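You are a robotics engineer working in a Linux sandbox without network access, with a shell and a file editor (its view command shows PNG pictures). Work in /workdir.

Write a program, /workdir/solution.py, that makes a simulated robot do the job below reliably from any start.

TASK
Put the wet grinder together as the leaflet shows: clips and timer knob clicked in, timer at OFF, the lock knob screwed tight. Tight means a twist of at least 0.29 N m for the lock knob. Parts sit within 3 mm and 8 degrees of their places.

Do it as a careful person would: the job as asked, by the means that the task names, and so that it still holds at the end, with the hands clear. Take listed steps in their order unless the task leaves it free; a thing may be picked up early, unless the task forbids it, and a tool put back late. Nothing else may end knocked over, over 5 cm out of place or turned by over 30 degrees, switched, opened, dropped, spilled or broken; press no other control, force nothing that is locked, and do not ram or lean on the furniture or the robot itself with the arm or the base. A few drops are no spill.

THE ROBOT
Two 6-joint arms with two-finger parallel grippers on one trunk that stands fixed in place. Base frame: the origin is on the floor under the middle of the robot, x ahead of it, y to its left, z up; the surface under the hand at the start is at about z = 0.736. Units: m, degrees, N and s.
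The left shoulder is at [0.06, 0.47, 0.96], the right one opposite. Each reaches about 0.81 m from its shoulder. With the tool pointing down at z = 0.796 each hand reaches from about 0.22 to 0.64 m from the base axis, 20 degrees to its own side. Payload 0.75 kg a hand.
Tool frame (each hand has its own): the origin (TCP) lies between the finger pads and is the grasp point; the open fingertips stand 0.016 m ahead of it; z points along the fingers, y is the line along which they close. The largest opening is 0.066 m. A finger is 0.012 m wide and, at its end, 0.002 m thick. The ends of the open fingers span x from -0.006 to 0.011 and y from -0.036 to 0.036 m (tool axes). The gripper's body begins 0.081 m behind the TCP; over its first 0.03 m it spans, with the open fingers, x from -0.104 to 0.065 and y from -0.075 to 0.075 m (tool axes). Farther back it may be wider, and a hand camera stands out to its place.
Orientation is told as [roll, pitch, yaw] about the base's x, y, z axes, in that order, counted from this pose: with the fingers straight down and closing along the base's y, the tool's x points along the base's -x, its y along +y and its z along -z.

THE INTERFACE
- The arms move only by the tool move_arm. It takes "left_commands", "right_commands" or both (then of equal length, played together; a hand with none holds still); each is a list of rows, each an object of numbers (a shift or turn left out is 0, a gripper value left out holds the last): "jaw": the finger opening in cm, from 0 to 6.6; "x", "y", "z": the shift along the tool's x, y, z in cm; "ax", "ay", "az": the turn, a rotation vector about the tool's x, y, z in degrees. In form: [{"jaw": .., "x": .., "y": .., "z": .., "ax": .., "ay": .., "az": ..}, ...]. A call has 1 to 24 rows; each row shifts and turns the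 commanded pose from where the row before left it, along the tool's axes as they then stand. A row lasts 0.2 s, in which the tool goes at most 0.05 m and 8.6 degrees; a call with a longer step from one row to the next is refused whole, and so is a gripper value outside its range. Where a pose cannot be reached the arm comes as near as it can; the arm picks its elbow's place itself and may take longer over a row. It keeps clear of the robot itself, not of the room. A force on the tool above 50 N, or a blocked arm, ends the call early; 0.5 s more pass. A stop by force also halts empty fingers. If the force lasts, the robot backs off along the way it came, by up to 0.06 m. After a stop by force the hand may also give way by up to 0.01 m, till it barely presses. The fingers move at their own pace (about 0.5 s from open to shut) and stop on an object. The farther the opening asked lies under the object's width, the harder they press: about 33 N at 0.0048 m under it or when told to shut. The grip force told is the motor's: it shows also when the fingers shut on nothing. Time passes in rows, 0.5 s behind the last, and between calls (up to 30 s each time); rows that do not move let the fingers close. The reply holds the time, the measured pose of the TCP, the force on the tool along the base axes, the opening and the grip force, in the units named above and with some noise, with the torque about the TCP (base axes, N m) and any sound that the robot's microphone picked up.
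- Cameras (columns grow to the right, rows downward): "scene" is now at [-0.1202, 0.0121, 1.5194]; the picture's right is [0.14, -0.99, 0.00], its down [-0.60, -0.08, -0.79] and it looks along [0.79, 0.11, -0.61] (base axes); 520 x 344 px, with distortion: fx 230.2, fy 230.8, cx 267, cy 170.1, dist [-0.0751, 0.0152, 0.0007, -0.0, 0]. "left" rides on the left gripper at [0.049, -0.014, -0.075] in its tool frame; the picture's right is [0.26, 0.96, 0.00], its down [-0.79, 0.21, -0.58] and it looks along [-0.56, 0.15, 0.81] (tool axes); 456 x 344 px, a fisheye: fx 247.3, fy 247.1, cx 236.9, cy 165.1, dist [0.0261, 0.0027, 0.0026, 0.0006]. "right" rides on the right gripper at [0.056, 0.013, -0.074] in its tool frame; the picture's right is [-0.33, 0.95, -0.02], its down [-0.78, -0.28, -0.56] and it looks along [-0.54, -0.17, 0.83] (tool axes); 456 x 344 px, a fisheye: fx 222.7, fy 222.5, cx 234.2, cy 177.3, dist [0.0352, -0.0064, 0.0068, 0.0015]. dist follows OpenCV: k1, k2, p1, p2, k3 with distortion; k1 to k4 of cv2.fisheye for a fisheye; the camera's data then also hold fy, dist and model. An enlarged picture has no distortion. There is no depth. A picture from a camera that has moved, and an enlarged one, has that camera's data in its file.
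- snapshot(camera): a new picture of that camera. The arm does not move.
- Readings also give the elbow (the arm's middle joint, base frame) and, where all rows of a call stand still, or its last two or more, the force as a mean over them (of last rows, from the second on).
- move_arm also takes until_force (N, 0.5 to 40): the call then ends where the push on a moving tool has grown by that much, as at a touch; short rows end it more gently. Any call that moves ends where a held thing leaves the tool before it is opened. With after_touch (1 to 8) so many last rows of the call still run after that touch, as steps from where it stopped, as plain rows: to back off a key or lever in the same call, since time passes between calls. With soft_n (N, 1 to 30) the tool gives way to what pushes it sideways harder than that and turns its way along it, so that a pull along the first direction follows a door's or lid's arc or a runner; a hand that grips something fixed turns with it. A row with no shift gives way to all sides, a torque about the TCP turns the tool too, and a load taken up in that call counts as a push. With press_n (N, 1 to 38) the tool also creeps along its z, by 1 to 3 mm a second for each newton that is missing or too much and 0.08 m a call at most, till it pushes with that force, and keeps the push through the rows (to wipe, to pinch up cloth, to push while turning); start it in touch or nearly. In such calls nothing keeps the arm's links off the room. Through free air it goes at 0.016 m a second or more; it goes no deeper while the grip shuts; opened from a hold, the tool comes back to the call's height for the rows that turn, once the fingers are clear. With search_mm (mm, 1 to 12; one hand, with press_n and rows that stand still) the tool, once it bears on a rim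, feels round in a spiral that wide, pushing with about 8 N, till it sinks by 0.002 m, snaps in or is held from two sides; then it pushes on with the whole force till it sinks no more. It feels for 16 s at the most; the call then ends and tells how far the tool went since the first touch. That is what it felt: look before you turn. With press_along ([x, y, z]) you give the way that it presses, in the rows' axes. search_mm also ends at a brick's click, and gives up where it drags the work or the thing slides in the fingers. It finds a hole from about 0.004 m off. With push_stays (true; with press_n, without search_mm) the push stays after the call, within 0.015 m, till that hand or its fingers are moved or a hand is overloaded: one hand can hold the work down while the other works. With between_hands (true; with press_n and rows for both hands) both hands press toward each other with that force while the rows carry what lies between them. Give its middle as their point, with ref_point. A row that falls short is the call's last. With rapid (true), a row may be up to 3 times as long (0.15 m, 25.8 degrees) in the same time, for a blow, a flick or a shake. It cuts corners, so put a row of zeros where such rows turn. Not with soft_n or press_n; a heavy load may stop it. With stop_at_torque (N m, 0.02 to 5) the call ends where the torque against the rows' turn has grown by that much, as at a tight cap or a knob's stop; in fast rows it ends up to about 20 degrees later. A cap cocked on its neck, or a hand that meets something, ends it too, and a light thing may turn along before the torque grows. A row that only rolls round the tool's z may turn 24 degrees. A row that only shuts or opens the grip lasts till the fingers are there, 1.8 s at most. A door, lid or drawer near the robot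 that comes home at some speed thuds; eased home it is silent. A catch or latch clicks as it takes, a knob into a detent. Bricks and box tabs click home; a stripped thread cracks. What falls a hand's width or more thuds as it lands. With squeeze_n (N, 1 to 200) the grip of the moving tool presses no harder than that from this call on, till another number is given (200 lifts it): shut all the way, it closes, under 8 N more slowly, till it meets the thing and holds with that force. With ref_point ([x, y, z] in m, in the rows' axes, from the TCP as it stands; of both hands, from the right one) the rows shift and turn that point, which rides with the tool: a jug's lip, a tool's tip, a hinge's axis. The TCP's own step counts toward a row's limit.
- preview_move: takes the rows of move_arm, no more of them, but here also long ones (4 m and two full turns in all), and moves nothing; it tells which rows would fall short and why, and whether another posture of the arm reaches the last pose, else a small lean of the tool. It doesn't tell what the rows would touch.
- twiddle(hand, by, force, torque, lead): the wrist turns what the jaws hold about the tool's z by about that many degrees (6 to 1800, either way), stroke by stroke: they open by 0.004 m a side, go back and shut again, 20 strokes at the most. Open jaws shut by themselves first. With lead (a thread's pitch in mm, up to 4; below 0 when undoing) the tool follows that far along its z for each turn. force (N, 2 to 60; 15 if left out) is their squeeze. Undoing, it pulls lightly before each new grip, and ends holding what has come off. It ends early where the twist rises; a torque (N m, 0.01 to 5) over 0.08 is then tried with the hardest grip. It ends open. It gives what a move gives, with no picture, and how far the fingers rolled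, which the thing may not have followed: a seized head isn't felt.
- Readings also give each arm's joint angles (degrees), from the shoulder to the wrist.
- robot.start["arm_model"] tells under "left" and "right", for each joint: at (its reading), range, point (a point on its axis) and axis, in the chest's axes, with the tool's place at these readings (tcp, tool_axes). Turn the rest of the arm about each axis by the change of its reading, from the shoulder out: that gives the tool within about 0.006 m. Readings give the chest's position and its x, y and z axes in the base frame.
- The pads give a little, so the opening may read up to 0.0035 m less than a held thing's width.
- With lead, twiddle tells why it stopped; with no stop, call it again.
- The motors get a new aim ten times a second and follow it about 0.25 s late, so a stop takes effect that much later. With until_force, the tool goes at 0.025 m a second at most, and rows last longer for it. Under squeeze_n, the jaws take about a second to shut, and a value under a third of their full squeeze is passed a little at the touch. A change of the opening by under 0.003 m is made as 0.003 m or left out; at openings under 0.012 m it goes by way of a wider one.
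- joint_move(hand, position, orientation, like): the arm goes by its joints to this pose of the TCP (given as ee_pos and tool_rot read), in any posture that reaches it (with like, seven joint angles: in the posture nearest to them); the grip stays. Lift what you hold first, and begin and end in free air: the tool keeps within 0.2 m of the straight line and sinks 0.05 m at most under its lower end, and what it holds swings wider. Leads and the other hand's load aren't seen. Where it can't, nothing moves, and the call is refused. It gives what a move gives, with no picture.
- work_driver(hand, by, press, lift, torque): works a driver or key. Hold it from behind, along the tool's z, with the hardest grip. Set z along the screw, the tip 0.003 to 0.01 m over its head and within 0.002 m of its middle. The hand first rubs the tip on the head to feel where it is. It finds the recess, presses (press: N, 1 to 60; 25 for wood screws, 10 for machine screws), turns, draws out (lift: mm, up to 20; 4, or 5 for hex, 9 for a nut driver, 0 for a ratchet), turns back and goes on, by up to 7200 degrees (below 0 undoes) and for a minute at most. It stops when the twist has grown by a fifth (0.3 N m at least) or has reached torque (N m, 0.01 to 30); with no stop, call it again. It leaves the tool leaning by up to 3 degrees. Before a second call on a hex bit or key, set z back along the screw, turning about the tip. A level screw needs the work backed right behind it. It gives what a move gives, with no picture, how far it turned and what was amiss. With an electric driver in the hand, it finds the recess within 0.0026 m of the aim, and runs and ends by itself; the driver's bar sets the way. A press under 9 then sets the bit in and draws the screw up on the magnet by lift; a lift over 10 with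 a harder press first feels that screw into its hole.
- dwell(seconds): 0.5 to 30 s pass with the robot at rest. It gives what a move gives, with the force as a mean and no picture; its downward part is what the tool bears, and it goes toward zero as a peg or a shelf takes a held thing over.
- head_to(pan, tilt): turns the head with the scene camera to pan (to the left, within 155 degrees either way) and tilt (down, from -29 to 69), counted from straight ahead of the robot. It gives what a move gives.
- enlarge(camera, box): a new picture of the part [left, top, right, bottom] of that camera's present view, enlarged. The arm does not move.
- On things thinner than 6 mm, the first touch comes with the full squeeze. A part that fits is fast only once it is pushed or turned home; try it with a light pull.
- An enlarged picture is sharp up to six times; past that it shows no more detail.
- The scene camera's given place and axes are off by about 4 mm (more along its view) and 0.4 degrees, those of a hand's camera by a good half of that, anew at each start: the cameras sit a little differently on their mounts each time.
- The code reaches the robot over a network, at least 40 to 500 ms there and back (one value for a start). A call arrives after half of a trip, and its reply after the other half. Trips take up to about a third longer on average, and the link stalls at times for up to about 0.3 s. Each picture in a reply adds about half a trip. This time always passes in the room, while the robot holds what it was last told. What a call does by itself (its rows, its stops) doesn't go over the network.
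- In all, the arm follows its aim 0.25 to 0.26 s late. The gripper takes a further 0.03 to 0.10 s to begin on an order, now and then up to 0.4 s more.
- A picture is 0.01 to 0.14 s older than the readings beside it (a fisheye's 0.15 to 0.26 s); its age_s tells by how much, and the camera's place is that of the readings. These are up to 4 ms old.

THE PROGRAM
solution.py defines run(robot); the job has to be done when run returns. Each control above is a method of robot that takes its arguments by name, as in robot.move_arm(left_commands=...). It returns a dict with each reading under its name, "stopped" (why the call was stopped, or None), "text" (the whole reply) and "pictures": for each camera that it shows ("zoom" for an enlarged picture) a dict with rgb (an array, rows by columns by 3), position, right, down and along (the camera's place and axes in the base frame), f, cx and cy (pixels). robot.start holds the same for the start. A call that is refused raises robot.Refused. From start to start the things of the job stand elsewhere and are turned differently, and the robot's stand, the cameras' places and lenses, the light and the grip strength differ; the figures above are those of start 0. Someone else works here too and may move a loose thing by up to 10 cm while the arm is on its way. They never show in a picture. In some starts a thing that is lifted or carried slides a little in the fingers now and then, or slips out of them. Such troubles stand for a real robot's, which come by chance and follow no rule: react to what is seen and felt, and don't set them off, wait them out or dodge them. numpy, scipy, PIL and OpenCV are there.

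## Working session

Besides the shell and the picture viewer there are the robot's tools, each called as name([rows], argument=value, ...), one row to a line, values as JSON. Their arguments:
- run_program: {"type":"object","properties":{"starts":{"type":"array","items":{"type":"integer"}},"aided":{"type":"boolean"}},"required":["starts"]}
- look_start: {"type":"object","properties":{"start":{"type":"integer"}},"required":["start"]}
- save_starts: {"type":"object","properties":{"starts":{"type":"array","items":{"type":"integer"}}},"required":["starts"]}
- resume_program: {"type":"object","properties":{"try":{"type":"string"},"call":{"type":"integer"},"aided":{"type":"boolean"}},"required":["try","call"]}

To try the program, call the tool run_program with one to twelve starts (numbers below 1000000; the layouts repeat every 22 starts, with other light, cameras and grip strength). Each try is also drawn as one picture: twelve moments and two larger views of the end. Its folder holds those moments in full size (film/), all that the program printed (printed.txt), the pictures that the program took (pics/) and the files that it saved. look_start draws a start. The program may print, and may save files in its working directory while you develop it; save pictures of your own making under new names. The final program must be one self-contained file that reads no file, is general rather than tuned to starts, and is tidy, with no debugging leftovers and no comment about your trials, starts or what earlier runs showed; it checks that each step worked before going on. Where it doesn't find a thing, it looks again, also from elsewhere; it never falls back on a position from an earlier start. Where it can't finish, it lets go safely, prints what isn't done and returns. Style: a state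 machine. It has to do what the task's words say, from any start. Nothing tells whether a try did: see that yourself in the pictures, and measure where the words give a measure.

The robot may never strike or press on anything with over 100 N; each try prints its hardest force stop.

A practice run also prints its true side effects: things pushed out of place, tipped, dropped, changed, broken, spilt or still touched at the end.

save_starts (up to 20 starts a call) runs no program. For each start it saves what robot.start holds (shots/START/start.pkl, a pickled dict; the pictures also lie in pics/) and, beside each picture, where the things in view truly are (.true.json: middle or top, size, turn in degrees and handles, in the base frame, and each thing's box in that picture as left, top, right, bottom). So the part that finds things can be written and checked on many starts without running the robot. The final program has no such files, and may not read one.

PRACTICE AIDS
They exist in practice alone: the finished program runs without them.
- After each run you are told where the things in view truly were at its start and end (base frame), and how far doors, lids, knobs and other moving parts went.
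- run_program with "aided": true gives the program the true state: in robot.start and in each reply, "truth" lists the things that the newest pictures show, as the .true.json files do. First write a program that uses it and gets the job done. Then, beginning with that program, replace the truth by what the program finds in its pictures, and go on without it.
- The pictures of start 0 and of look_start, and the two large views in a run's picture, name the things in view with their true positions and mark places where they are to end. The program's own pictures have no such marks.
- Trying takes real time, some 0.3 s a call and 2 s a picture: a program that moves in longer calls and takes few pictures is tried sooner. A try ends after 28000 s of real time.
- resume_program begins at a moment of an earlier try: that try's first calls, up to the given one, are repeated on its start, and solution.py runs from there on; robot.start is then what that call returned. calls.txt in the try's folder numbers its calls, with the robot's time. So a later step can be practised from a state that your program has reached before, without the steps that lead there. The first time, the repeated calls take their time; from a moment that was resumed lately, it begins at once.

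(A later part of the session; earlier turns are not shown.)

```bash
cd /workdir && cat src/60_planner.py
```

```text
# ---------------------------------------------------------------- planning holds and ways

PICK_GAP, RELEASE_GAP = 14 * MM, 7 * MM  # how much wider than a part the fingers open
HOVER = 35 * MM
ANY = (-np.inf, np.inf)


def distances(points, obstacles, limit):
    low, high = (f(points.reshape(-1, 3), axis=0) for f in (np.min, np.max))
    near = [body for body in obstacles
            if np.linalg.norm(body.middle - np.clip(body.middle, low, high)) < 1.1 * body.shape.reach + limit]
    return np.min([np.full(points.shape[:-1], limit)] + [body.distance(points, limit) for body in near], axis=0)


def strain(arm, poses, care, shoulder=ANY):
    """How awkward hand poses are for an arm whose shoulder should stay in a range; infinite where it does not reach them.

    The more care a heavy load or a fine fit needs, the more a stretched elbow counts.
    """
    q = arm.joints(poses)
    _, _, elbow, roll, pitch, spin = np.moveaxis(np.abs(q) / DEG, -1, 0)
    cost = ((0.12 + care) * (np.maximum(56 - elbow, 0) / 10) ** 2 + (np.maximum(47 - elbow, 0) / 9) ** 2
            + 0.2 * (roll / 70) ** 2 + 0.2 * (np.maximum(28 - pitch, 0) / 8) ** 2 + 0.25 * (spin / 140) ** 4)
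    cost = cost + np.minimum(0.6 * np.abs(q[..., 1] - np.clip(q[..., 1], *shoulder)) / DEG, 5)
    return np.where(leeway(q) > 1.5 * DEG, cost, np.inf)


def crowding(arm, T, opening, obstacles, most=5 * MM, every=1):
    """How tight it is around the hand in a pose; infinite where it does not fit."""
    points, need = (values[::every] for values in arm.cloud(min(opening, WIDEST)))
    gaps = distances(apply(T, points), obstacles, 2 * most)
    for shaft in [apply(inverse(T), body.point(SHAFT)) for body in obstacles if body.name == "base"]:
        gaps, need = np.r_[gaps, arm.palm.shape.distance(shaft).min() - 3 * MM], np.r_[need, most]
    room = min((gaps / np.minimum(need, most)).min(), gaps.min() / MM)
    return 1.5 * (2 - room) ** 3 + 100 * max(0.7 - room, 0) ** 2 if gaps.min() > -0.5 * most else np.inf


def stop_short(arm, T, opening, obstacles, slack, berth=5 * MM, every=1):
    """The cost of the lack of room around a pose, and how far over it, up to a slack, the hand best stops."""
    best = (np.inf, 0.0)
    for height in np.arange(slack, -MM, -5 * MM):
        cost = crowding(arm, shifted(T, height * UP), opening, obstacles, berth, every)
        best = min(best, (cost + 400 * height, height))
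        if cost >= best[0]:
            break
    return best


class Options:
    """The poses in which a hand can hold a part that stands somewhere, by hold and by like turn of the part.

    Each of the helps is a cost, a spin of the cradle and a motion that brings the hand where the arm reaches better.
    """
    slack = 0.0  # how much higher the hand may stay where room is short

    def __init__(self, arm, part, where, grips, widths, extra, rise, obstacles, helps=(), shoulder=ANY):
        care = part.mass
        if part.name == "clip" and np.allclose(where, part.seat.world):
            care, where, obstacles = 1.0, part.goal, [body for body in obstacles if body.name != "stone"]
        self.arm, self.widths, self.obstacles, self.berth = arm, widths, obstacles, part.kind.berth
        self.poses = (where @ part.sized(part.kind.alike))[None] @ grips[:, None]
        slant = self.poses[..., 2, 1]
        self.cost = np.where((self.poses[..., 2, 2] < 0.05) & (np.abs(slant) < 0.6), extra[:, None] + (slant / 0.3) ** 2, np.inf)
        fair = np.isfinite(self.cost)
        helps = [(0, 0, np.eye(4)), *helps]
        costs = [cost + sum(strain(arm, pose(z * UP) @ motion @ self.poses[fair], care, shoulder) for z in (0, rise))
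                 for cost, _, motion in helps]
        self.spins = np.zeros(fair.shape)
        self.spins[fair] = np.array([spin for _, spin, _ in helps])[np.argmin(costs, axis=0)]
        self.cost[fair] += np.min(costs, axis=0)
        self.crowding, self.checks = np.zeros(fair.shape), np.zeros(fair.shape, int)

    def spin(self, hold):
        return self.spins[hold, self.cost[hold].argmin()]

    def best(self, hold=None):
        """The cost, the hold and the pose of the best option; the room is checked only as far as is needed."""
        while True:
            h = self.cost.min(1).argmin() if hold is None else hold
            index = h, self.cost[h].argmin()
            if self.checks[index] == 2 or np.isinf(self.cost[index]):
                return self.cost[index], h, self.poses[index]
            every = 1 if self.checks[index] else 11
            cost = stop_short(self.arm, self.poses[index], self.widths[h], self.obstacles, self.slack, self.berth, every)[0]
            self.cost[index] += cost - self.crowding[index]
            self.crowding[index], self.checks[index] = cost, self.checks[index] + 1

    def favour(self, other, weight):
        """Prefers, for each hold, the poses in which the wrist stands as in the other's best."""
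        best = other.poses[range(len(other.cost)), other.cost.argmin(1)]
        self.cost += weight * ((self.arm.joints(self.poses) - self.arm.joints(best[:, None]))[..., [3, 5]] ** 2).sum(-1)

    def shun(self, hands):
        """Makes the poses dearer in which the hand is turned as in one of these."""
        for hand in hands:
            self.cost += 2 * ((self.poses[..., :3, :3] * hand[:3, :3]).sum((-1, -2)) > 1 + 2 * np.cos(20 * DEG))

    def by_hold(self):
        return np.array([self.best(h)[0] for h in range(len(self.cost))])


class Plan:
    """Which arm takes a part in which hold, where it sets it down on the way, and how far the cradle is spun for it."""

    def __init__(self, cost, arm, part, hold, hand, stopover=None, spin=0.0):
        self.cost, self.arm, self.part, self.stopover, self.spin = cost, arm, part, stopover, spin
        self.width = part.kind.holds[hold].width * part.scale
        self.seat, self.hand, self.grip = part.seat, hand, inverse(part.world) @ hand

    def over(self, height):
        """The hand's pose at a height over its hold on the part as that now stands."""
        return self.arm.above(self.part.world @ self.grip, height)

    def turned(self, angle):
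        """The same plan with the hand farther round the part's axis."""
        plan = copy.copy(self)
        plan.grip = pose(R=rot_z(angle)) @ self.grip
        plan.hand = self.part.world @ plan.grip
        return plan


class Planner:
    def __init__(self, scene):
        self.scene = scene
        self.uneven = []  # places on the boards where nothing should be set down
        self.failed = []  # plans that did not work out
        self.fouling = {}  # by arm and kind: how near the hand comes to the part itself in each hold

    def rise(self, part):
        """How high over its seat a part is free to move sideways."""
        bottom = apply(part.seat.world, part.cloud())[:, 2].min()
        rim = self.scene.drum.point(self.scene.drum.shape.top * UP)[2] if "cradle" in (part.name, part.kind.on) else 0
        return max(part.entry, rim - bottom) + 10 * MM

    def options(self, arm, part, where, gap, rise, extra, helps=(), shoulder=ANY):
        grips = self.grips(part, part.kind.holds)
        widths = [hold.width * part.scale + gap for hold in part.kind.holds]
        if (arm, part.kind) not in self.fouling:
            self.fouling[arm, part.kind] = np.array([crowding(arm, part.world @ T, width - gap + PICK_GAP, [part], 2.5 * MM)
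                                                     for T, width in zip(grips, widths)])
        return Options(arm, part, where, grips, widths, extra + self.fouling[arm, part.kind], rise,
                       self.scene.obstacles(part), helps, shoulder)

    @staticmethod
    def shoulder_ranges(arm, part, point):
        """The shoulder's angles for taking a part at a point and for setting it down. It may not lift a stone far out."""
        if part.name != "stone":
            return ANY, ANY
        angle = np.clip(arm.joints(tool_pose(point, heading_of(point - arm.root[:3, 3]), 22 * DEG))[1], 28 * DEG, 47 * DEG)
        return (-np.inf, angle), (angle, np.inf)

    @staticmethod
    def grips(part, holds):
        grips = part.sized([hold.T for hold in holds])
        grips[:, :3, 3] += (part.scale - 1) * grips[:, :3, :3] @ FINGERTIP
        return grips

    def spins(self, part):
        angles = np.arange(-180, 180, 15) * DEG if part.kind.on == "cradle" else []
        return [(1 + 0.5 * abs(angle), angle, about(self.scene.base.at, rot_z(angle))) for angle in angles]

    def plan(self, part):
        """The easiest way to bring a part to its seat."""
        arms, own = self.scene.arms, np.array([hold.cost for hold in part.kind.holds])
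        take, seat, lower, plans = {}, {}, {}, []
        for arm in arms:
            higher, lower[arm] = self.shoulder_ranges(arm, part, part.at)
            take[arm] = self.options(arm, part, part.world, PICK_GAP, HOVER, 0 * own, [(3, 0, arm.leaning(part.at, 12 * DEG))], higher)
            take[arm].shun([plan.hand for plan in self.failed if plan.arm is arm and plan.part is part])
            options = self.options(arm, part, part.seat.world, RELEASE_GAP, part.entry + 7 * MM, own, self.spins(part), lower[arm])
            options.slack = part.kind.slack
            seat[arm] = options.by_hold()
            take[arm].favour(options, 0.4 * (part.mass > HEAVY))
            costs = take[arm].by_hold() + seat[arm]
            h = costs.argmin()
            plans.append(Plan(costs[h], arm, part, *take[arm].best(h)[1:], spin=options.spin(h)))
        best, detour = min(plans, key=lambda plan: plan.cost), 5.0
        if best.cost > detour + min(costs.min() for costs in seat.values()):
            legs = []
            for extra, where in self.stopovers(part):
                down = [self.options(arm, part, where, RELEASE_GAP, HOVER, take[arm].cost.min(1) + extra + detour, (), lower[arm])
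                        for arm in arms if np.isfinite(take[arm].cost).any()]
                up = [self.options(arm, part, where, PICK_GAP, HOVER, seat[arm], (), self.shoulder_ranges(arm, part, where[:3, 3])[0])
                      for arm in arms if np.isfinite(seat[arm]).any()]
                legs += [(a.cost.min() + b.cost.min(), a, b, where) for a in down for b in up
                         if a.cost.min() + b.cost.min() < best.cost]
            for bound, down, up, where in sorted(legs, key=lambda leg: leg[0]):
                if bound > best.cost - 0.5:
                    break
                if down.cost.min() + up.best()[0] < best.cost and down.best()[0] + up.best()[0] < best.cost:
                    best = Plan(down.best()[0] + up.best()[0], down.arm, part, *take[down.arm].best(down.best()[1])[1:], where)
        return best

    def stopovers(self, part):
        """Free places on the boards, the base and the fitted cover where a part can lie for a new hold, with a cost."""
        scene, base = self.scene, self.scene.base
        radius = np.linalg.norm(part.shape.half[:2])
        top = base.shape.solids[0].corners
        middle, half = (top.max(0) + top.min(0)) / 2, np.ptp(top, axis=0) / 2 - radius - 6 * MM
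        rim = [middle + half * (x, y, 0) for s in (-1, 1) for t in np.linspace(-0.85, 0.85, 7) for x, y in ((s, t), (t, s))]
        rim += list(0.06 * Round.spokes(1, 0.7))
        spots = scene.ground(np.vstack([base.point(rim), GRID[::3, ::3].reshape(-1, 3)]), part)
        foot = radius * (0.65 if part.name == "stone" else 1) + 4 * MM
        around = scene.ground(spots[:, None] + foot * Round.spokes(1, 0.7), part, -3 * MM)
        free = distances(spots + 8 * MM * UP, scene.known(part, base), 0.1) > radius + 8 * MM
        free &= (np.ptp(around[..., 2], axis=1) < MM) & (spots[:, 2] > scene.table.at[2] + MM)
        for point in self.uneven + [base.at, scene.drum.at]:
            free &= np.linalg.norm((spots - point)[:, :2], axis=1) > radius + 0.07
        free &= np.linalg.norm(spots - base.point(MM * np.array(STUB)), axis=1) > radius + 8 * MM
        free |= (around[..., 2] > base.point(0.17 * UP)[2]).all(1)
        far = np.max([np.linalg.norm((spots - arm.root[:3, 3])[:, :2], axis=1) for arm in scene.arms], axis=0)
        on_base = np.arange(len(spots)) < len(rim)
        chosen, free = list(np.flatnonzero(free & on_base)), free & ~on_base
        for _ in range(16):
            if free.any():
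                chosen.append(np.where(free, far, np.inf).argmin())
                free &= np.linalg.norm(spots - spots[chosen[-1]], axis=1) > 0.03
        rest = part.kind.rests[1 if part.name == "clip" else 0]
        return [(6.0 * (on_base[k] and part.name == "stone"), part.resting(spots[k], rot_z(yaw * DEG) @ rest))
                for k in chosen for yaw in np.arange(0, part.kind.period(rest), 20)]

    def settings(self, arm, where, rise, extra=0.0):
        """The options for setting down the held part as it now lies in the hand."""
        return Options(arm, arm.held, where, arm.hand.seen_from(arm.held)[None], [arm.width + RELEASE_GAP], np.array([extra]),
                       rise, self.scene.obstacles(arm.held), [(4, 0, arm.leaning(where[:3, 3], 4 * DEG))],
                       (arm.q[1], np.inf) if arm.spent else ANY)

    def placing(self, arm, where, rise):
        """The best pose of the hand for setting down the held part at a place, if there is one."""
        options = self.settings(arm, where, rise)
        options.slack = arm.held.kind.slack
        cost, _, T = options.best()
        return T if cost < np.inf else None

    def resting_place(self, arm):
        """The free place where the held part is most easily set down, if there is one."""
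        places = [(self.settings(arm, where, HOVER, extra), where) for extra, where in self.stopovers(arm.held)]
        best = (np.inf, None)
        for options, where in sorted(places, key=lambda place: place[0].cost.min()):
            if options.cost.min() < best[0] and options.best()[0] < best[0]:
                best = (options.best()[0], where)
        return best[1]

    def pressing(self, part, busy):
        """The plan for pressing on a part with the shut fingertips."""
        presses, plans = CLIP_PRESSES if part.name == "clip" else KNOB_PRESSES, []
        helps = [(0.4 * cost, spin, motion) for cost, spin, motion in self.spins(part) if not self.scene.helper]
        for arm in (arm for arm in self.scene.arms if arm is not self.scene.helper):
            extra = np.array([press.cost for press in presses]) + 0.5 * (arm is not busy)
            options = Options(arm, part, part.world, self.grips(part, presses), 0 * extra, extra, 10 * MM,
                              self.scene.obstacles(part), helps)
            cost, h, T = options.best()
            plans.append(Plan(cost, arm, part, 0, T, spin=options.spin(h)))
        return self.cheapest(plans, f"no hand can press the {part.name}")

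    def steadying(self, arm, stone):
        """The pose in which shut fingertips rest on a stone's outer end, leaning away from the other hand."""
        outward = unit((stone.at - self.scene.cradle.at) * FLAT)
        R = rotation(25 * DEG * np.cross(UP, outward)) @ rot_z(heading_of(outward) - arm.sign * np.pi / 2) @ FINGERS_DOWN
        return pose(stone.at + stone.scale * (14 * outward + 28 * UP) * MM - R @ FINGERTIP, R)

    @staticmethod
    def cheapest(plans, complaint):
        best = min(plans, key=lambda plan: plan.cost)
        if np.isinf(best.cost):
            raise Trouble(complaint)
        return best

    # drawing things nearer

    def base_shift(self, worth):
        """The straight shift that brings the base nearest to the arms, clear of all else, if it gains enough reach."""
        scene, base = self.scene, self.scene.base
        foot = base.shape.solids[1]
        outline = foot.surface(0.02)
        outline = outline[(outline[:, 2] < 2 * MM) & (foot.distance(outline + 0.02 * UP) > -MM)]
        outline = base.point(np.vstack([outline + z * UP for z in (-0.04, 0.005, 0.015, 0.04)]))
        shifts = np.array([(x, y, 0) for x in np.arange(0, -0.2, -0.005) for y in np.arange(-0.08, 0.081, 0.005)])
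        length, moved = np.linalg.norm(shifts, axis=1), outline + shifts[:, None]
        overhang = (np.polyval(scene.front, moved[..., 1]) - moved[..., 0]).max(1)
        left, right = (np.linalg.norm((base.at + shifts - arm.root[:3, 3])[:, :2], axis=1) for arm in scene.arms)
        cost = (np.maximum(right, 0.53) + 1.5 * np.maximum(right, 0.6) + 0.4 * np.maximum(left, 0.53)
                + np.maximum(left, 0.6) + 3 * np.maximum(left, 0.62) + 0.1 * length + 1.2 * np.maximum(overhang, 0))
        free = (overhang < 40 * MM) & (moved[..., 0].min(1) > 0.21) & (cost < cost[length.argmin()] - worth) & (length > 12 * MM)
        needs = [(other, other.distance(outline, (3 if other in scene.boards else 8) * MM).min() - MM)
                 for other in scene.boards + scene.known(base)]
        for shift in shifts[free][np.argsort(cost[free])]:
            if all(other.distance(outline + share * shift, 8 * MM).min() > need
                   for share in np.linspace(1, 0, 12) for other, need in needs):
                return shift
        return None

    def pulling(self, shift, busy):
        """The plan for taking the base by its shaft so as to shift it, if an arm reaches."""
        base, plans = self.scene.base, []
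        for arm in self.scene.arms:
            own = np.array([hold.cost for hold in base.kind.holds]) + 0.3 * (arm is not busy)
            options = self.options(arm, base, base.world, 2 * PICK_GAP, HOVER, own)
            options.cost += 4 * (1 - (options.poses[..., :3, 1] @ unit(shift)) ** 2)
            options.cost += 2 * (arm.joints(options.poses)[..., 5] / (100 * DEG)) ** 4
            cost, h, T = options.best()
            plans += [Plan(cost, arm, base, h, T)] * int(cost < np.inf)
        return min(plans, key=lambda plan: plan.cost, default=None)

    @staticmethod
    def towing(arm, step):
        """Postures that draw the fingertips along a step.

        The hand swings round them, so that waist and wrist do the work and shoulder and elbow stand still.
        """
        T, shoulder, postures = arm.hand.world, arm.shoulder.at * FLAT, []
        tip, wrist = apply(T, np.array([FINGERTIP, -WRIST * UP])) * FLAT
        reach, hand = np.linalg.norm(wrist - shoulder), np.linalg.norm(wrist - tip)
        side = np.sign(np.cross(shoulder - tip, wrist - tip)[2])
        for share in eased(int(np.linalg.norm(step) / (4 * MM)) + 3):
            inward = shoulder - tip - share * step
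            cos = (inward @ inward + hand ** 2 - reach ** 2) / (2 * np.linalg.norm(inward) * hand)
            turn = heading_of(inward) + side * np.arccos(np.clip(cos, -1, 1)) - heading_of(wrist - tip)
            q = arm.joints(shifted(about(tip, rot_z(turn)) @ T, share * step))
            if not -0.35 < cos < 1 or leeway(q) < 0:
                break
            postures.append(np.r_[q[0], arm.q[1:3], q[3:]])
        return np.array(postures)

    def skimming(self, arm):
        """Postures in which the elbow raises the held part a little, it is towed nearer as far as there is room, and set down."""
        part, obstacles, bend = arm.held, self.scene.obstacles(arm.held), np.eye(6)[2] * DEG
        points = np.vstack([apply(part.seen_from(arm.hand), part.cloud()), arm.cloud(arm.width)[0][::3]])

        def room(q):
            return distances(apply(arm.pose_at(q), points), obstacles, 10 * MM).min()

        way = [arm.q - bend, arm.q - 2.5 * bend]
        for q in self.towing(arm, 0.1 * unit((arm.shoulder.at - part.at) * FLAT)):
            if room(q - 2.5 * bend) < 5 * MM:
                break
            way.append(q - 2.5 * bend)
        while room(way[-1]) > 0 and leeway(way[-1]) > -3 * DEG:
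            way.append(way[-1] + 0.4 * bend)
        return np.array(way)

    # turning things on the shaft

    @staticmethod
    def arc(arm, T, hub, angle):
        """How a hand that holds something as in T best turns it about the vertical: a cost, where it starts, how far it gets."""
        step = np.copysign(5 * DEG, angle)
        ring = np.array([about(hub, rot_z(k * step)) for k in range(144)]) @ T
        costs = strain(arm, ring, 0)
        costs[1:][np.abs(np.diff(arm.joints(ring), axis=0)).max(1) > 15 * DEG] = np.inf
        for count in range(min(int(angle / step) + 1, 60), 0, -1):
            worst = np.lib.stride_tricks.sliding_window_view(costs, count + 1).max(1)
            if worst.min() < 0.75:
                return worst.min(), ring[worst.argmin()], step * min(angle / step, count)
        return np.inf, T, 0.0

    def stroke(self, part, angle, busy):
        """The plan for taking a part that sits on the shaft so as to turn it by as much of an angle as can be."""
        plans = []
        for arm in self.scene.arms:
            options = self.options(arm, part, part.world, PICK_GAP, 0, np.array([hold.cost for hold in part.kind.holds]))
            for h in np.unique(options.poses[:, 0, 2, 0].round(1), return_index=True)[1]:
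                cost, T, spin = self.arc(arm, options.poses[h, 0], part.at, angle)
                cost += part.kind.holds[h].cost + 0.5 * (arm is not busy) + 2 * abs(angle) / max(abs(spin), DEG)
                cost += crowding(arm, T, options.widths[h], self.scene.obstacles()) + strain(arm, shifted(T, HOVER * UP), 0)
                plans.append(Plan(cost, arm, part, h, T, spin=spin))
        return self.cheapest(plans, f"no hand can turn the {part.name}")

    # ways through free air

    @staticmethod
    def ladder(arm, q, ceiling):
        """Postures that raise the hand step by step, drawing it in where the arm does not reach."""
        rungs, T = [q], arm.pose_at(q)
        while T[2, 3] < ceiling:
            T = arm.above(T, 15 * MM)
            for _ in range(12):
                q = arm.joints(T)
                if q[4] >= min(18 * DEG, rungs[0][4]) and abs(q[3] - rungs[-1][3]) < 15 * DEG:
                    break
                T = pose(T[:3, 3], arm.pose_at(np.r_[q[:3], rungs[-1][3:]])[:3, :3])
            if leeway(q) < -2 * DEG:
                break
            rungs.append(q)
        return np.array(rungs)

    @staticmethod
    def paced(corners, pace):
        """Postures, one for each row, along a line of postures."""
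        corners = np.vstack([np.linspace(a, b, int(np.abs(b - a).max() / 0.1) + 2)[:-1]
                             for a, b in zip(corners, corners[1:])] + [corners[-1:]])
        poses = [forward(q)[0] for q in corners]
        steps = np.array([difference(b, a) for a, b in zip(poses, poses[1:])])
        rows = np.max([np.linalg.norm(steps[:, :3], axis=1) / 0.042, np.linalg.norm(steps[:, 3:], axis=1) / (7.8 * DEG),
                       np.abs(np.diff(corners, axis=0)).max(1) / (14 * DEG)], axis=0) / pace
        way = np.r_[0, np.cumsum(rows + 1e-6)]
        peak = (corners[:, 1] + corners[:, 2] / 2).argmin()
        stations = np.union1d(eased(int(way[-1]) + 3) * way[-1], [way[peak]] * int(0.01 < way[peak] < way[-1] - 0.01))
        return np.array([np.interp(stations, way, joint) for joint in corners.T]).T

    def route(self, arm, goal, jaw, lift):
        """Postures that raise the hand by at least the lift and lead it, with what it holds, over everything to a pose."""
        widths = np.linspace(arm.width, min(jaw, WIDEST), int(abs(jaw - arm.width) / 0.025 + 1.8))
        points, obstacles = np.vstack([arm.cloud(width)[0][::3] for width in widths]), self.scene.obstacles(arm.held)
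        if arm.held:
            points = np.vstack([points, apply(arm.held.seen_from(arm.hand), arm.held.cloud())])
        if leeway(arm.joints(goal)) < -2 * DEG:
            raise Trouble(f"the {arm.side} arm does not reach that far")
        ladders = [self.ladder(arm, q, self.scene.table.at[2] + 0.36) for q in (arm.q, arm.joints(goal))]
        heights = [np.array([arm.pose_at(q)[2, 3] for q in ladder]) for ladder in ladders]
        best = (-np.inf, 0, 0)
        for level in np.arange(min(h[0] for h in heights), max(h[-1] for h in heights) + 0.02, 0.02):
            i, j = (min((h < max(level, h[0] + least)).sum(), len(h) - 1) for h, least in zip(heights, (lift, 0)))
            corners = self.crossing(arm, ladders[0][i], ladders[1][j])
            way = np.vstack([np.linspace(a, b, int(np.abs((b - a) * [3, 3, 2, 1, 1, 0.5]).max() / 0.1) + 2)
                             for a, b in zip(corners, corners[1:])])
            room = min(distances(apply(arm.pose_at(self.levelled(arm, q, goal)), points), obstacles, 20 * MM).min() for q in way)
            best = max(best, (room - 0.01 * level, i, j))
            if room >= min((16 + 3 * arm.load) * MM, 0.1 * np.abs(corners[-1] - corners[0]).max() - 2 * MM, 19 * MM):
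                break
        _, i, j = best
        corners = np.vstack([ladders[0][:i], self.crossing(arm, ladders[0][i], ladders[1][j]), ladders[1][:j][::-1]])
        return np.array([self.levelled(arm, q, goal) for q in self.paced(corners, 0.55 if arm.load > LIGHT else 1.0)])

    @staticmethod
    def crossing(arm, a, b):
        """The corners of the way between two postures.

        Where it is stretched, the arm first goes up in shoulder and elbow, then down in both.
        """
        if min(a[2], b[2]) > arm.stretched - 3 * DEG * (arm.load < LIGHT):
            return np.array([a, b])
        foot = a + (b - a) * np.clip((a[2] - arm.stretched) / (a[2] - b[2] + 1e-9), 0, 1)
        start, end = (foot, b) if b[2] < a[2] else (a, foot)
        top = (end if b[2] < a[2] else start).copy()
        top[1:3] = np.minimum(start, end)[1:3] - 0.6 * DEG * (arm.load > LIGHT and not arm.spent)
        top[4] = min(top[4] + ((end if b[2] < a[2] else start) - top).sum(), HIGHEST[4])
        return np.array([a, start, top, end, b])

    @staticmethod
    def levelled(arm, q, goal):
        """The posture with the wrist set so that the hand leans as much as at its goal and a heavy load stays level."""
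        if arm.load < HEAVY:
            return q
        T = arm.pose_at(q)
        upright = rotation(np.cross(T[:3, :3] @ goal[2, :3], UP))
        return np.r_[q[:3], arm.joints(about(apply(T, -WRIST * UP), upright) @ T)[3:]]
```

```bash
cd /workdir && sed -n 335,385p src/70_job.py; cat src/40_arm.py
```

```text
            return {"clip": self.click, "timer knob": self.click, "lock knob": self.screw}.get(part.name, self.tick_off)
        if part.name == "sleeve" and abs(self.skew()) > 4 * DEG:
            self.spin = -self.skew()
            return self.turn_cradle
        taken = [other.seat.T for other in self.scene.named(part.name) if other.done]
        plans = []
        for T in part.sized(part.kind.seats):
            if not any(np.allclose(T, other, atol=0.01) for other in taken):
                part.seat = Frame(T, self.scene.named(part.kind.on)[0])
                plans.append(self.planner.plan(part))
        self.plan = plan = min(plans, key=lambda plan: plan.cost)
        if plan.cost > 40 * (1 + self.setbacks):
            return self.examine
        part.seat, self.spin = plan.seat, plan.spin
        note("plan", part.name, plan.arm.side, plan.cost, 180 - tilt_of(plan.hand) / DEG, plan.stopover is not None, plan.spin / DEG)
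        return self.turn_cradle if plan.spin else self.pick

    def look_round(self):
        """Looks from the head, with the hands out of the way, for all that is missing."""
        scene = self.scene
        self.use(None)
        scene.check_base()
        scene.search(scene.head, scene.overview(), scene.parts)
        return self.choose

    def find(self):
        """Looks for the missing part, first from the head and then from the hands."""
        scene, part = self.scene, self.part
        self.look_round()
        for k, target in enumerate(scene.hiding_places(part)):
            if part.found:
                break
            self.use(self.nearer(target))
            if self.peer(target, 0.32, 40 * ((k + self.setbacks) % 3 - 1), 10):
                view = scene.eyes[self.arm].whole()
                self.look(view=view)
                scene.search(scene.eyes[self.arm], view, [part])
        if not part.found:
            raise Trouble(f"the {part.name} is not to be seen")
        return self.choose

    def examine(self):
        """Takes closer looks at a part that seems to lie where no hand can take it well."""
        part = self.part
        self.use(self.nearer(part.at))
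        seen = [self.scene.inspect(self.arm, part) for turn in (-40, 40) if self.peer(part.at, 0.22, turn, 15)]
        if self.setbacks % 2 or not all(seen):
            part.lose()
        raise Trouble(f"no good hold brings the {part.name} to its place")

    def turn_cradle(self):


# ---------------------------------------------------------------- the arms

class Trouble(Exception):
    """A step did not work."""


UPPER_ARM = np.array([0.05955, 0, 0.3])
FOREARM, WRIST = 0.3, 0.1997
LOWEST = np.array([-150, -100, 26, -165, 11, -170]) * DEG  # the wrist stays bent: straight, it may flip
HIGHEST = np.array([150, 68, 150, 165, 122, 170]) * DEG
STIFFNESS = np.array([2.6, 4.6, 4.6, 4.6, 4.6, 4.6]) / DEG  # N m per radian
GENTLE = np.array([1.2, 0.65, 1.0, 3.0, 2.0, 3.0]) * DEG  # the joints' steps per row under a heavy load
SLIGHT, LIGHT, HEAVY = 0.05, 0.2, 0.75  # kg
FAR_OUT = 58 * DEG  # beyond this angle the shoulder lifts little more than the arm itself
FINGERS_DOWN = np.diag([-1.0, 1.0, -1.0])


def tool_pose(p, heading, tilt):
    return pose(p, rot_z(heading) @ rot_y(np.pi - tilt))


def forward(q):
    """The tool's pose from the shoulder, and the twists that the joints give it."""
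    waist = rot_z(q[0])
    elbow = waist @ rot_y(q[1]) @ UPPER_ARM
    forearm = waist @ rot_y(q[1] + q[2]) @ rot_z(q[3])
    wrist = elbow + FOREARM * forearm[:, 2]
    R = forearm @ rot_y(q[4]) @ rot_z(q[5])
    p = wrist + WRIST * R[:, 2]
    axes = np.array([UP, waist[:, 1], waist[:, 1], forearm[:, 2], forearm[:, 1], R[:, 2]])
    pivots = np.array([0 * p, 0 * p, elbow, wrist, wrist, wrist])
    return pose(p, R), np.vstack([np.cross(axes, p - pivots).T, axes.T])


def backward(T):
    """Joint angles for any number of tool poses from the shoulder."""
    x, y, z = np.moveaxis(T[..., :3, 3] - WRIST * T[..., :3, 2], -1, 0)
    upper, kink = np.linalg.norm(UPPER_ARM), np.arctan2(UPPER_ARM[0], UPPER_ARM[2])
    bend = np.arccos(np.clip((x * x + y * y + z * z - upper ** 2 - FOREARM ** 2) / (2 * upper * FOREARM), -1, 1))
    q1, q3 = np.arctan2(y, x), bend + kink
    q2 = np.arctan2(np.hypot(x, y), z) - np.arctan2(FOREARM * np.sin(bend), upper + FOREARM * np.cos(bend)) - kink
    c1, s1, c3, s3 = (f(a)[..., None] for a in (q1, q2 + q3) for f in (np.cos, np.sin))
    out, side, up = c1 * T[..., 0, :] + s1 * T[..., 1, :], c1 * T[..., 1, :] - s1 * T[..., 0, :], T[..., 2, :]
    under, along = c3 * out - s3 * up, s3 * out + c3 * up
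    q4, q6 = np.arctan2(side[..., 2], under[..., 2]), np.arctan2(along[..., 1], -along[..., 0])
    return np.stack([q1, q2, q3, q4, np.arccos(np.clip(along[..., 2], -1, 1)), q6], -1)


def leeway(q):
    """How far the nearest joint is from the end of its range."""
    return np.minimum(q - LOWEST, HIGHEST - q).min(-1)


def sag(q, way, load):
    """How far the soft joints come to rest from their aim after moving the given way."""
    weight = 6.1 * np.sin(q[1] + 11.2 * DEG) + 3.7 * np.sin(q[1] + q[2]) + 0.2
    moment = -load * forward(q)[1][2]
    give = np.array([0, 0.175 * weight + 0.15, 0.33, 0, 0.03, 0]) + moment * [0, 2.33, 1.75, 3, 3, 3]
    friction = np.array([0.15, 0.085 * weight + 0.55 + 0.72 * moment[1], 0.43, 0.15, 0.22, 0.22])
    return (give - way * friction) * DEG


def eased(count):
    """Shares of a way for so many rows, slower at both ends."""
    pace = np.minimum(np.minimum(np.arange(count), np.arange(count)[::-1]) + 1, 2.5)
    return np.cumsum(pace) / pace.sum()


class Links(Frame):
    """The arm from shoulder to tool. Its unknowns are the joints' offsets and their give under load."""
    size = 9

    def __init__(self, parent):
        super().__init__(parent=parent)
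        self.errors = np.zeros(self.size)
        self.read(np.zeros(6), 0.0)

    @staticmethod
    def bending(q, load):
        """What each unknown adds to the joint angles."""
        levers = -forward(q)[1][2]
        torque = 9.8 * load * levers + [0, 14, 11, 0, 3.5, 0] * levers - [0, 6, 4, 0, 0, 0]
        return np.c_[np.eye(6), np.diag(torque)[:, [1, 2, 4]]]

    def read(self, q, load):
        self.q, self.effect = q, self.bending(q, load)
        self.nudge(0)

    def basis(self):
        return self.twists

    def nudge(self, change):
        self.errors = self.errors + change
        self.T, twists = forward(self.q + self.effect @ self.errors)
        self.twists = twists @ self.effect


class Arm:
    """One arm: where its hand truly is, and moves that allow for its soft joints."""

    def __init__(self, robot, side, belief):
        self.robot, self.side, self.belief = robot, side, belief
        self.sign = 1 if side == "left" else -1
        self.root = pose((0.06, self.sign * 0.47, 0.96))
        self.shoulder, self.tool, self.hand, self.grip, self.camera = (Frame() for _ in range(5))
        self.links = Links(self.shoulder)
        mount = inverse(self.told_pose(robot.start)) @ camera_pose(robot.start["pictures"][side])
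        belief.put(self.shoulder, None, self.root, spread(2.5, 0.2))
        belief.loosen(self.links, np.array([1.0, 1.0, 1.0, 2.0, 2.0, 2.0, 0.1, 0.1, 0.4]) * DEG)
        belief.put(self.tool, self.links, np.eye(4), spread(1.5, (0.7, 0.7, 2.0)))
        belief.put(self.hand, self.tool, np.eye(4), spread(0.5, 0.12))
        belief.put(self.grip, self.hand, pose(FINGERTIP), spread(0, 0))
        belief.put(self.camera, self.hand, mount, spread(2.3, 0.23))
        self.fingers = [Body(FINGERS[s], parent=self.hand) for s in (-1, 1)]
        self.palm = Body(palm_shape(mount[:3, 3]), parent=self.hand)
        self.held = None
        self.spent = False  # whether the shoulder may be too weak to lift what is held
        self.snapped = False  # whether the last sound of a push fit was that of going home
        self.aim = None  # the pose that the robot was last told, while that is known exactly
        self.bias = np.zeros((3, 6))  # what the joints sag beyond the rule, by their way: none, up, down
        self.take(robot.start)

    # readings

    def told_pose(self, reply):
        R = Rotation.from_euler("xyz", reply[self.side + "_tool_rot"], degrees=True).as_matrix()
        return pose(reply[self.side + "_ee_pos"], R @ FINGERS_DOWN)

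    @property
    def load(self):
        return self.held.mass if self.held else 0.0

    @property
    def stretched(self):
        """Below this angle of the elbow, it strains the arm when shoulder and elbow work against each other."""
        return (55 + 12 * self.load if self.load > LIGHT else 52) * DEG

    def take(self, reply):
        q = np.radians(reply[self.side + "_joint angles"])[[0, 1, 3, 4, 5, 6]]
        q[[0, 3, 5]] *= -self.sign
        T, twists = forward(q)
        scaled = twists / spread(1, 1)[:, None]
        miss = difference(self.told_pose(reply), self.root @ T) / spread(1, 1)
        self.q = q + np.linalg.solve(scaled.T @ scaled + np.eye(6) / DEG ** 2, scaled.T @ miss)
        keep = np.exp(-np.abs(self.q - self.links.q).max() / (15 * DEG))
        self.links.read(self.q, self.load)
        self.hand.T = nudged(np.eye(4), keep * difference(self.hand.T, np.eye(4)))
        self.belief.loosen(self.hand, spread(0.6, 0.15) * (1 + self.load) * np.sqrt(1 - keep ** 2), keep)
        self.reply, self.width = reply, reply[self.side + "_gripper_width"]
        self.force, self.torque = np.array(reply[self.side + "_contact_force"]), np.array(reply[self.side + "_moment"])
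        for finger, s in zip(self.fingers, (-1, 1)):
            finger.T = pose((0, s * self.width / 2, 0))

    def joints(self, poses):
        """The joint readings at which the hand truly has these poses."""
        T = inverse(self.shoulder.T) @ poses @ inverse(self.tool.T @ self.hand.T)
        q = backward(T)
        return q - (self.links.bending(q, self.load) if q.ndim == 1 else self.links.effect) @ self.links.errors

    def pose_at(self, q):
        return self.shoulder.T @ forward(q + self.links.effect @ self.links.errors)[0] @ self.tool.T @ self.hand.T

    def tip(self, T):
        """Where the fingertips are, or what they hold, when the hand has a pose."""
        return apply(T, self.held.seen_from(self.hand)[:3, 3] if self.held else FINGERTIP)

    def leaning(self, point, angle):
        """The turn about a point that leans a hand toward the shoulder."""
        return about(point, rotation(angle * unit(np.cross(point - self.root[:3, 3], UP))))

    def leaned(self, T, elbow=LOWEST[2], shoulder=np.inf):
        """The pose, leaned about its tip as far as the arm's length demands."""
        lean = self.leaning(self.tip(T), 0.3 * DEG)
        for _ in range(100):
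            q = self.joints(T)
            if q[2] > elbow and (q[1] < min(shoulder, HIGHEST[1]) or q[2] > self.stretched):
                break
            T = lean @ T
        return T

    def above(self, T, height):
        """The pose raised, and leaned so far that the shoulder goes up with a stretched elbow, or stays where it is if spent."""
        if self.held and self.spent:
            return self.spared(self.leaned(shifted(T, height * UP), 28 * DEG), 5 * height)
        shoulder = self.joints(T)[1] - 0.5 * height if height > MM else np.inf
        return self.leaned(shifted(T, height * UP), 28 * DEG, shoulder)

    def spared(self, T, more=0.0):
        """The pose, leaned outward a little about a weighty load so that the shoulder need not lift it."""
        lean = self.leaning(self.tip(T), -0.1 * DEG)
        for _ in range(int(10 + 30 * self.load + 10 * more / DEG) * (self.load > LIGHT)):
            q = self.joints(T)
            if q[1] > self.q[1] or q[2] < 28 * DEG:
                break
            T = lean @ T
        return T

    def swayed(self, T, shift):
        """The pose with its tip shifted by the wrist alone."""
        wrist = apply(T, -WRIST * UP)
        lever = self.tip(T) - wrist
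        return about(wrist, rotation(np.cross(lever, shift) / (lever @ lever))) @ T

    # commands

    def jump(self, q):
        """Goes to a posture by a move that tells the robot its aim anew."""
        aim = self.root @ forward(q)[0]
        angles = Rotation.from_matrix(aim[:3, :3] @ FINGERS_DOWN).as_euler("xyz", degrees=True)
        self.aim, like = None, np.degrees(np.insert(q * [-self.sign, 1, 1, -self.sign, 1, -self.sign], 2, 0))
        self.take(self.robot.joint_move(hand=self.side, position=aim[:3, 3].tolist(), orientation=angles.tolist(),
                                        like=like.tolist()))
        self.check_stop()
        self.aim = aim

    def check_stop(self):
        if self.reply["stopped"] or "out of reach" in self.reply["text"]:
            raise Trouble(f"the {self.side} arm was stopped: {self.reply['stopped'] or 'out of reach'}")

    def rows_to(self, aim, least):
        twist = difference(aim, self.aim)
        count = int(max(np.linalg.norm(twist[:3]) / 0.049, np.linalg.norm(twist[3:]) / (8.5 * DEG), least)) + 1
        rows = []
        for _ in range(count):
            step = self.aim[:3, :3].T @ twist.reshape(2, 3).T / count
            rows.append(dict(zip(("x", "y", "z", "ax", "ay", "az"), np.r_[step[:, 0] * 100, step[:, 1] / DEG].tolist())))
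            self.aim = nudged(self.aim, twist / count)
        return rows

    def send(self, rows, **how):
        aim, self.aim = self.aim, None
        for k in range(0, len(rows), 24):
            self.take(self.robot.move_arm(**{self.side + "_commands": rows[k:k + 24]}, **how))
            for sound in re.findall(r"\b(snap|pop)\b", self.reply["text"].partition("heard")[2]):
                self.snapped = sound == "snap"
            self.check_stop()
        self.aim = aim

    def aim_for(self, q, way, force=0.0):
        torque = np.broadcast_to(force, 3) @ forward(q)[1][:3]
        return q - sag(q, way, self.load) - self.bias[way, range(6)] + (torque + 0.16 * way * np.abs(torque)) / STIFFNESS

    def follow(self, postures, force=0.0, jaw=None, jaw_row=0, free=True, gentle=False, **how):
        """Goes through joint postures, one for each row, pushing with a force on top of carrying the load.

        Where the way was free, the miss at its end corrects later moves.
        """
        rows, last, way = [], self.q, np.zeros(6, int)
        if self.aim is None:
            self.jump(self.aim_for(last, way))
        for q, push in zip(postures, np.broadcast_to(force, (len(postures), 3))):
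            moving = np.abs(q - last) > np.array([0.03, 0.08, 0.08, 0.15, 0.1, 0.2]) * DEG
            least = np.abs((q - last) / GENTLE).max() * (gentle or self.load > (SLIGHT if q[1] > FAR_OUT else HEAVY))
            way, last = np.where(moving, np.sign(q - last).astype(int), way), np.where(moving, q, last)
            if moving[1] != moving[2] and q[2] < self.stretched - 5 * DEG:
                way[1:3] = way[1 + moving[2]]
            rows += self.rows_to(self.root @ forward(self.aim_for(q, way, push))[0], least)
        if jaw is not None:
            rows[jaw_row]["jaw"] = float(np.clip(jaw * 100, 0, 6.6))
        self.send(rows, **how)
        if free:
            miss = np.clip(self.q - postures[-1], -0.6 * DEG, 0.6 * DEG)
            self.bias += 0.25 * miss * np.where(np.array([0, 1, -1])[:, None] == way, 1, 0.4)

    def line(self, goal, step):
        """Postures along the straight way of the hand to a pose."""
        twist = difference(goal, self.hand.world)
        count = int(max(np.linalg.norm(twist[:3]) / step, np.linalg.norm(twist[3:]) / (6 * DEG)) + 1.9)
        return np.array([self.joints(nudged(self.hand.world, share * twist)) for share in eased(count)])

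    def slide(self, goal, step=12 * MM, **how):
        self.trace(self.line(goal, step), **how)

    def trace(self, postures, **how):
        if leeway(postures).min() < -3 * DEG or np.abs(np.diff(np.vstack([self.q, postures]), axis=0)).max() > 1.5:
            raise Trouble(f"the {self.side} arm does not reach that far")
        self.follow(postures, **how)

    def push(self, postures, force, **how):
        """Moves in touch with something; a stop by force or torque only ends the move."""
        try:
            self.trace(postures, force=force, free=False, **how)
        except Trouble as trouble:
            note(str(trouble)[:80])
            if self.aim is not None:
                raise

    def relax(self, **how):
        self.follow(np.array([self.q] * 2), free=False, **how)

    def set_jaw(self, width, **how):
        """Moves the fingers alone; what became of that shows in their opening."""
        with contextlib.suppress(Trouble):
            self.send([{"jaw": float(np.clip(width * 100, 0, 6.6))}], **how)

    def cloud(self, width):
        """Points on the hand at an opening, and the room that each needs."""
        points = np.vstack([FINGERS[s].cloud(5 * MM) + [0, s * width / 2, 0] for s in (-1, 1)]
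                           + [self.palm.shape.cloud(11 * MM)])
        return points, MM + 0.1 * (FINGERTIP[2] - points[:, 2])
```

```bash
cd /workdir && cat dev/off.py; echo ------; cat dev/dbg.py; echo -----; cat dev/hook.py; echo ----; cat tools/build.py; ls runs/057_start18 | grep -i cover; cat /tmp/x.py
```

```text
import glob
for f in sorted(glob.glob('/workdir/src/*.py'))+['/workdir/dev/hook.py','/workdir/dev/dbg.py']: exec(compile(open(f).read(),f,'exec'))
def note(*w): print(*w)
def ck(run,n): return unpickle(sorted(glob.glob('/workdir/runs/%s/ck_%s*'%(run,n)))[-1])
import json
from PIL import Image
def fview(f,camera):
    d=json.load(open(f[:-3]+'json'));d['rgb']=np.array(Image.open(f).convert('RGB'));return View(d,camera)
------
class Proxy:
    def __init__(s,robot): s.r=robot;s.n=0;s.t=0;s.truth=None;s.log=[]
    def __getstate__(s): return dict(n=s.n,t=s.t,truth=None,log=[])
    def __setstate__(s,d): s.__dict__.update(d)
    def __getattr__(s,k):
        a=getattr(s.__dict__['r'],k)
        if k in('start','Refused'): return a
        def f(**kw):
            s.n+=1;r=a(**kw);s.t=r.get('time_s',s.t)
            if r.get('pictures'): s.truth=r.get('truth')
            s.log.append((s.n,k,kw,{x:y for x,y in r.items() if x!='pictures'}))
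            x=[l for l in r['text'].splitlines() if any(w in l.lower() for w in('sound','heard','click','thud','crack'))]
            if x: note('SOUND',x)
            return r
        return f
PX=None;LOGF=None;NP=[0];JOB=None
def note(*w):
    print('%d %.0fs'%(PX.n,PX.t),*[np.round(x,1 if np.abs(x).max()>.9 else 3).tolist() if isinstance(x,(np.ndarray,float)) else x for x in w],file=LOGF,flush=True)
_ob=Belief.observe
def _observe(self,view,bodies,others,*a,**k):
    m=_ob(self,view,bodies,others,*a,**k);p=JOB.todo[0] if JOB.todo else None
    cv2.imwrite('v%03d.jpg'%PX.n,overlay(view,list(m)+(JOB.arm.fingers if JOB.arm else []),others,label=' '*22+'%s %s'%(JOB.now,p and p.name)))
    pickle.dump(dict(lens={k:v for k,v in vars(view).items() if k in('focus','centre','lens','dist')},cam=view.camera.world,scale=self.scale,truth=PX.truth,state=JOB.now,side=JOB.arm and JOB.arm.side,hand=JOB.arm and JOB.arm.hand.world,width=JOB.arm and JOB.arm.width,
        bodies=[(JOB.scene.parts.index(b),b.name,b.world,getattr(b.parent,'name','grip'),m[b].score if b in m else None) for b in bodies]),open('w%03d.pkl'%PX.n,'wb'))
    s=' '.join('%s:%.2f/%d'%(b.name[:4],x.score,x.count) for b,x in m.items() if b in(p,JOB.scene.base,JOB.scene.cradle) or x.score<.4)
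    e=''
    for b in m:
        T=[b.middle-t['centre'] for t in PX.truth or [] if TRUE.get(t['name'])==b.name]
        if T and b in(p,JOB.scene.base): e+=' %s%s'%(b.name[:4],(min(T,key=np.linalg.norm)*1000).round(1).tolist())
    note('  look',len(m),s,e);return m
Belief.observe=_observe
class Done(Exception): pass
def tr(name,near):
    return min([t for t in PX.truth if TRUE.get(t['name'])==name],key=lambda t:np.linalg.norm(near-t['centre']))
def save(self,name):
    class Pk(pickle.Pickler):
        def persistent_id(s,o):
            if isinstance(o,type) and globals().get(o.__name__) is o and o.__module__==Job.__module__: return o.__name__
            return SHAPES.get(id(o))
    with open('ck_%03d_%s_%s.pkl'%(PX.n,self.now,name.split()[0]),'wb') as f: Pk(f).dump(self)
def _step(self,state):
    self.now=state.__name__;name=self.todo[0].name if self.todo else '-'
    note('==',self.now,name,'cpu %.0f mem %d'%(time.process_time(),__import__('resource').getrusage(0).ru_maxrss>>10))
    save(self,name)
    if STOP(self.now,name): raise Done
    try: return state()
    except Trouble as t: note('TROUBLE',t);raise
Job.step=_step
View.__getstate__=lambda s:{k:v for k,v in vars(s).items() if k not in('rgb','tone','fields','raw')}
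KINDS=catalogue();catalogue=lambda:KINDS
SHAPES={**{id(k):('kind',i) for i,k in enumerate(KINDS)},**{id(k.shape):('shape',i) for i,k in enumerate(KINDS)},**{id(v):('finger',i) for i,v in FINGERS.items()}}
STOP=lambda state,part:False
RESUME=None;AFTER=None
def unpickle(path):
    class Up(pickle.Unpickler):
        def persistent_load(s,i): return globals()[i] if isinstance(i,str) else FINGERS[i[1]] if i[0]=='finger' else KINDS[i[1]] if i[0]=='kind' else KINDS[i[1]].shape
    J=Up(open(path,'rb')).load();J.planner.fouling={}
    if hasattr(J,'upright') and not hasattr(J,'drag'):
        J.stage=J.choose;J.drag=12.;J.rounds=J.presses=0;J.bearing=J.upright;J.scene.sides={a:J.scene.table.at+(.57,a.sign*.29,0) for a in J.arms}
        for p in J.scene.parts: p.done=p not in J.todo;p.fast=False
        for a in J.arms: a.snapped=False;J.scene.eyes[a].palette=Palette()
    return J
def run(robot):
    global PX,LOGF,JOB
    LOGF=open('log.txt','w')
    try:
        if RESUME and robot.start.get('time_s',1)>0:
            JOB=unpickle(RESUME);PX=JOB.robot;PX.r=robot
            AFTER(JOB) if AFTER else JOB.run(getattr(JOB,JOB.now))
        else:
            pickle.dump(robot.start,open('start.pkl','wb'));PX=Proxy(robot);JOB=Job(PX);JOB.run()
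    except Done: pass
    except Exception: print(traceback.format_exc()[-900:])
    save(JOB,'END');pickle.dump(PX.log,open('calls.pkl','wb'));print('left:',[p.name for p in JOB.todo][:1])
Arm.spent=False;Part.handled=False;Planner.failed=[]
Part.lost_at_seat=False;Job.retries=0
Scene.helper=None
-----
import pickle,time,os,sys,traceback
np.set_printoptions(suppress=True,linewidth=200,precision=3)
def overlay(view,bodies,others,k=1.5,label=''):
    im=cv2.resize(cv2.cvtColor(view.raw,cv2.COLOR_RGB2BGR),None,fx=k,fy=k,interpolation=cv2.INTER_CUBIC)
    for b in bodies:
        _,uv,n=view.outline(b,others,gap=2.5)
        if len(uv):
            for p,s in zip((uv+.5)*k-.5,view.agreement(uv,n)): cv2.circle(im,(int(p[0]*8),int(p[1]*8)),6,(0,255,0) if s>.3 else (255,0,255),-1,cv2.LINE_AA,3)
    cv2.putText(im,label,(2,14),0,.5,(0,0,0),3);cv2.putText(im,label,(2,14),0,.5,(0,255,255))
    return im
_vi=View.__init__
def _vinit(self,picture,camera): _vi(self,picture,camera);self.raw=np.asarray(picture['rgb'],np.uint8)
View.__init__=_vinit
TRUE={'grinder motor base':'base','drive coupling':'coupling','grinder drum':'drum','seal collar':'collar','roller cradle':'cradle','roller stone':'stone','batter wiper':'wiper','thrust washer':'washer','drum cover':'cover','axle clip':'clip','lock knob':'lock knob','timer knob':'timer knob','pressure sleeve':'sleeve'}
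----
import glob,sys
s=''.join(open(f).read() for f in sorted(glob.glob('/workdir/src/*.py')))
for f in sys.argv[1:]: s+='\n\n'+open(f).read()
open('/workdir/solution.py','w').write(s)
compile(s,'solution.py','exec');print(len(s.splitlines()),'lines')
ck_101_recover_drum.pkl
ck_104_recover_drum.pkl
ck_165_recover_drum.pkl
ck_182_recover_drum.pkl
ck_193_recover_drum.pkl
ck_288_recover_clip.pkl
ck_524_recover_washer.pkl
ck_653_choose_cover.pkl
ck_653_pick_cover.pkl
ck_664_recover_cover.pkl
ck_665_carry_cover.pkl
ck_667_recover_cover.pkl
ck_668_carry_cover.pkl
ck_670_recover_cover.pkl
ck_671_carry_cover.pkl
ck_673_recover_cover.pkl
ck_674_put_back_cover.pkl
ck_676_recover_cover.pkl
ck_677_put_back_cover.pkl
ck_684_choose_cover.pkl
ck_684_pick_cover.pkl
ck_692_recover_cover.pkl
ck_693_carry_cover.pkl
ck_695_recover_cover.pkl
ck_696_carry_cover.pkl
ck_698_recover_cover.pkl
ck_699_carry_cover.pkl
ck_701_recover_cover.pkl
ck_702_put_back_cover.pkl
ck_709_choose_cover.pkl
ck_709_pick_cover.pkl
ck_716_recover_cover.pkl
ck_717_put_back_cover.pkl
ck_719_recover_cover.pkl
ck_720_put_back_cover.pkl
ck_722_recover_cover.pkl
ck_723_put_back_cover.pkl
ck_725_recover_cover.pkl
ck_726_put_back_cover.pkl
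ck_733_choose_cover.pkl
ck_733_finish_cover.pkl
STOP=lambda s,p:False
```

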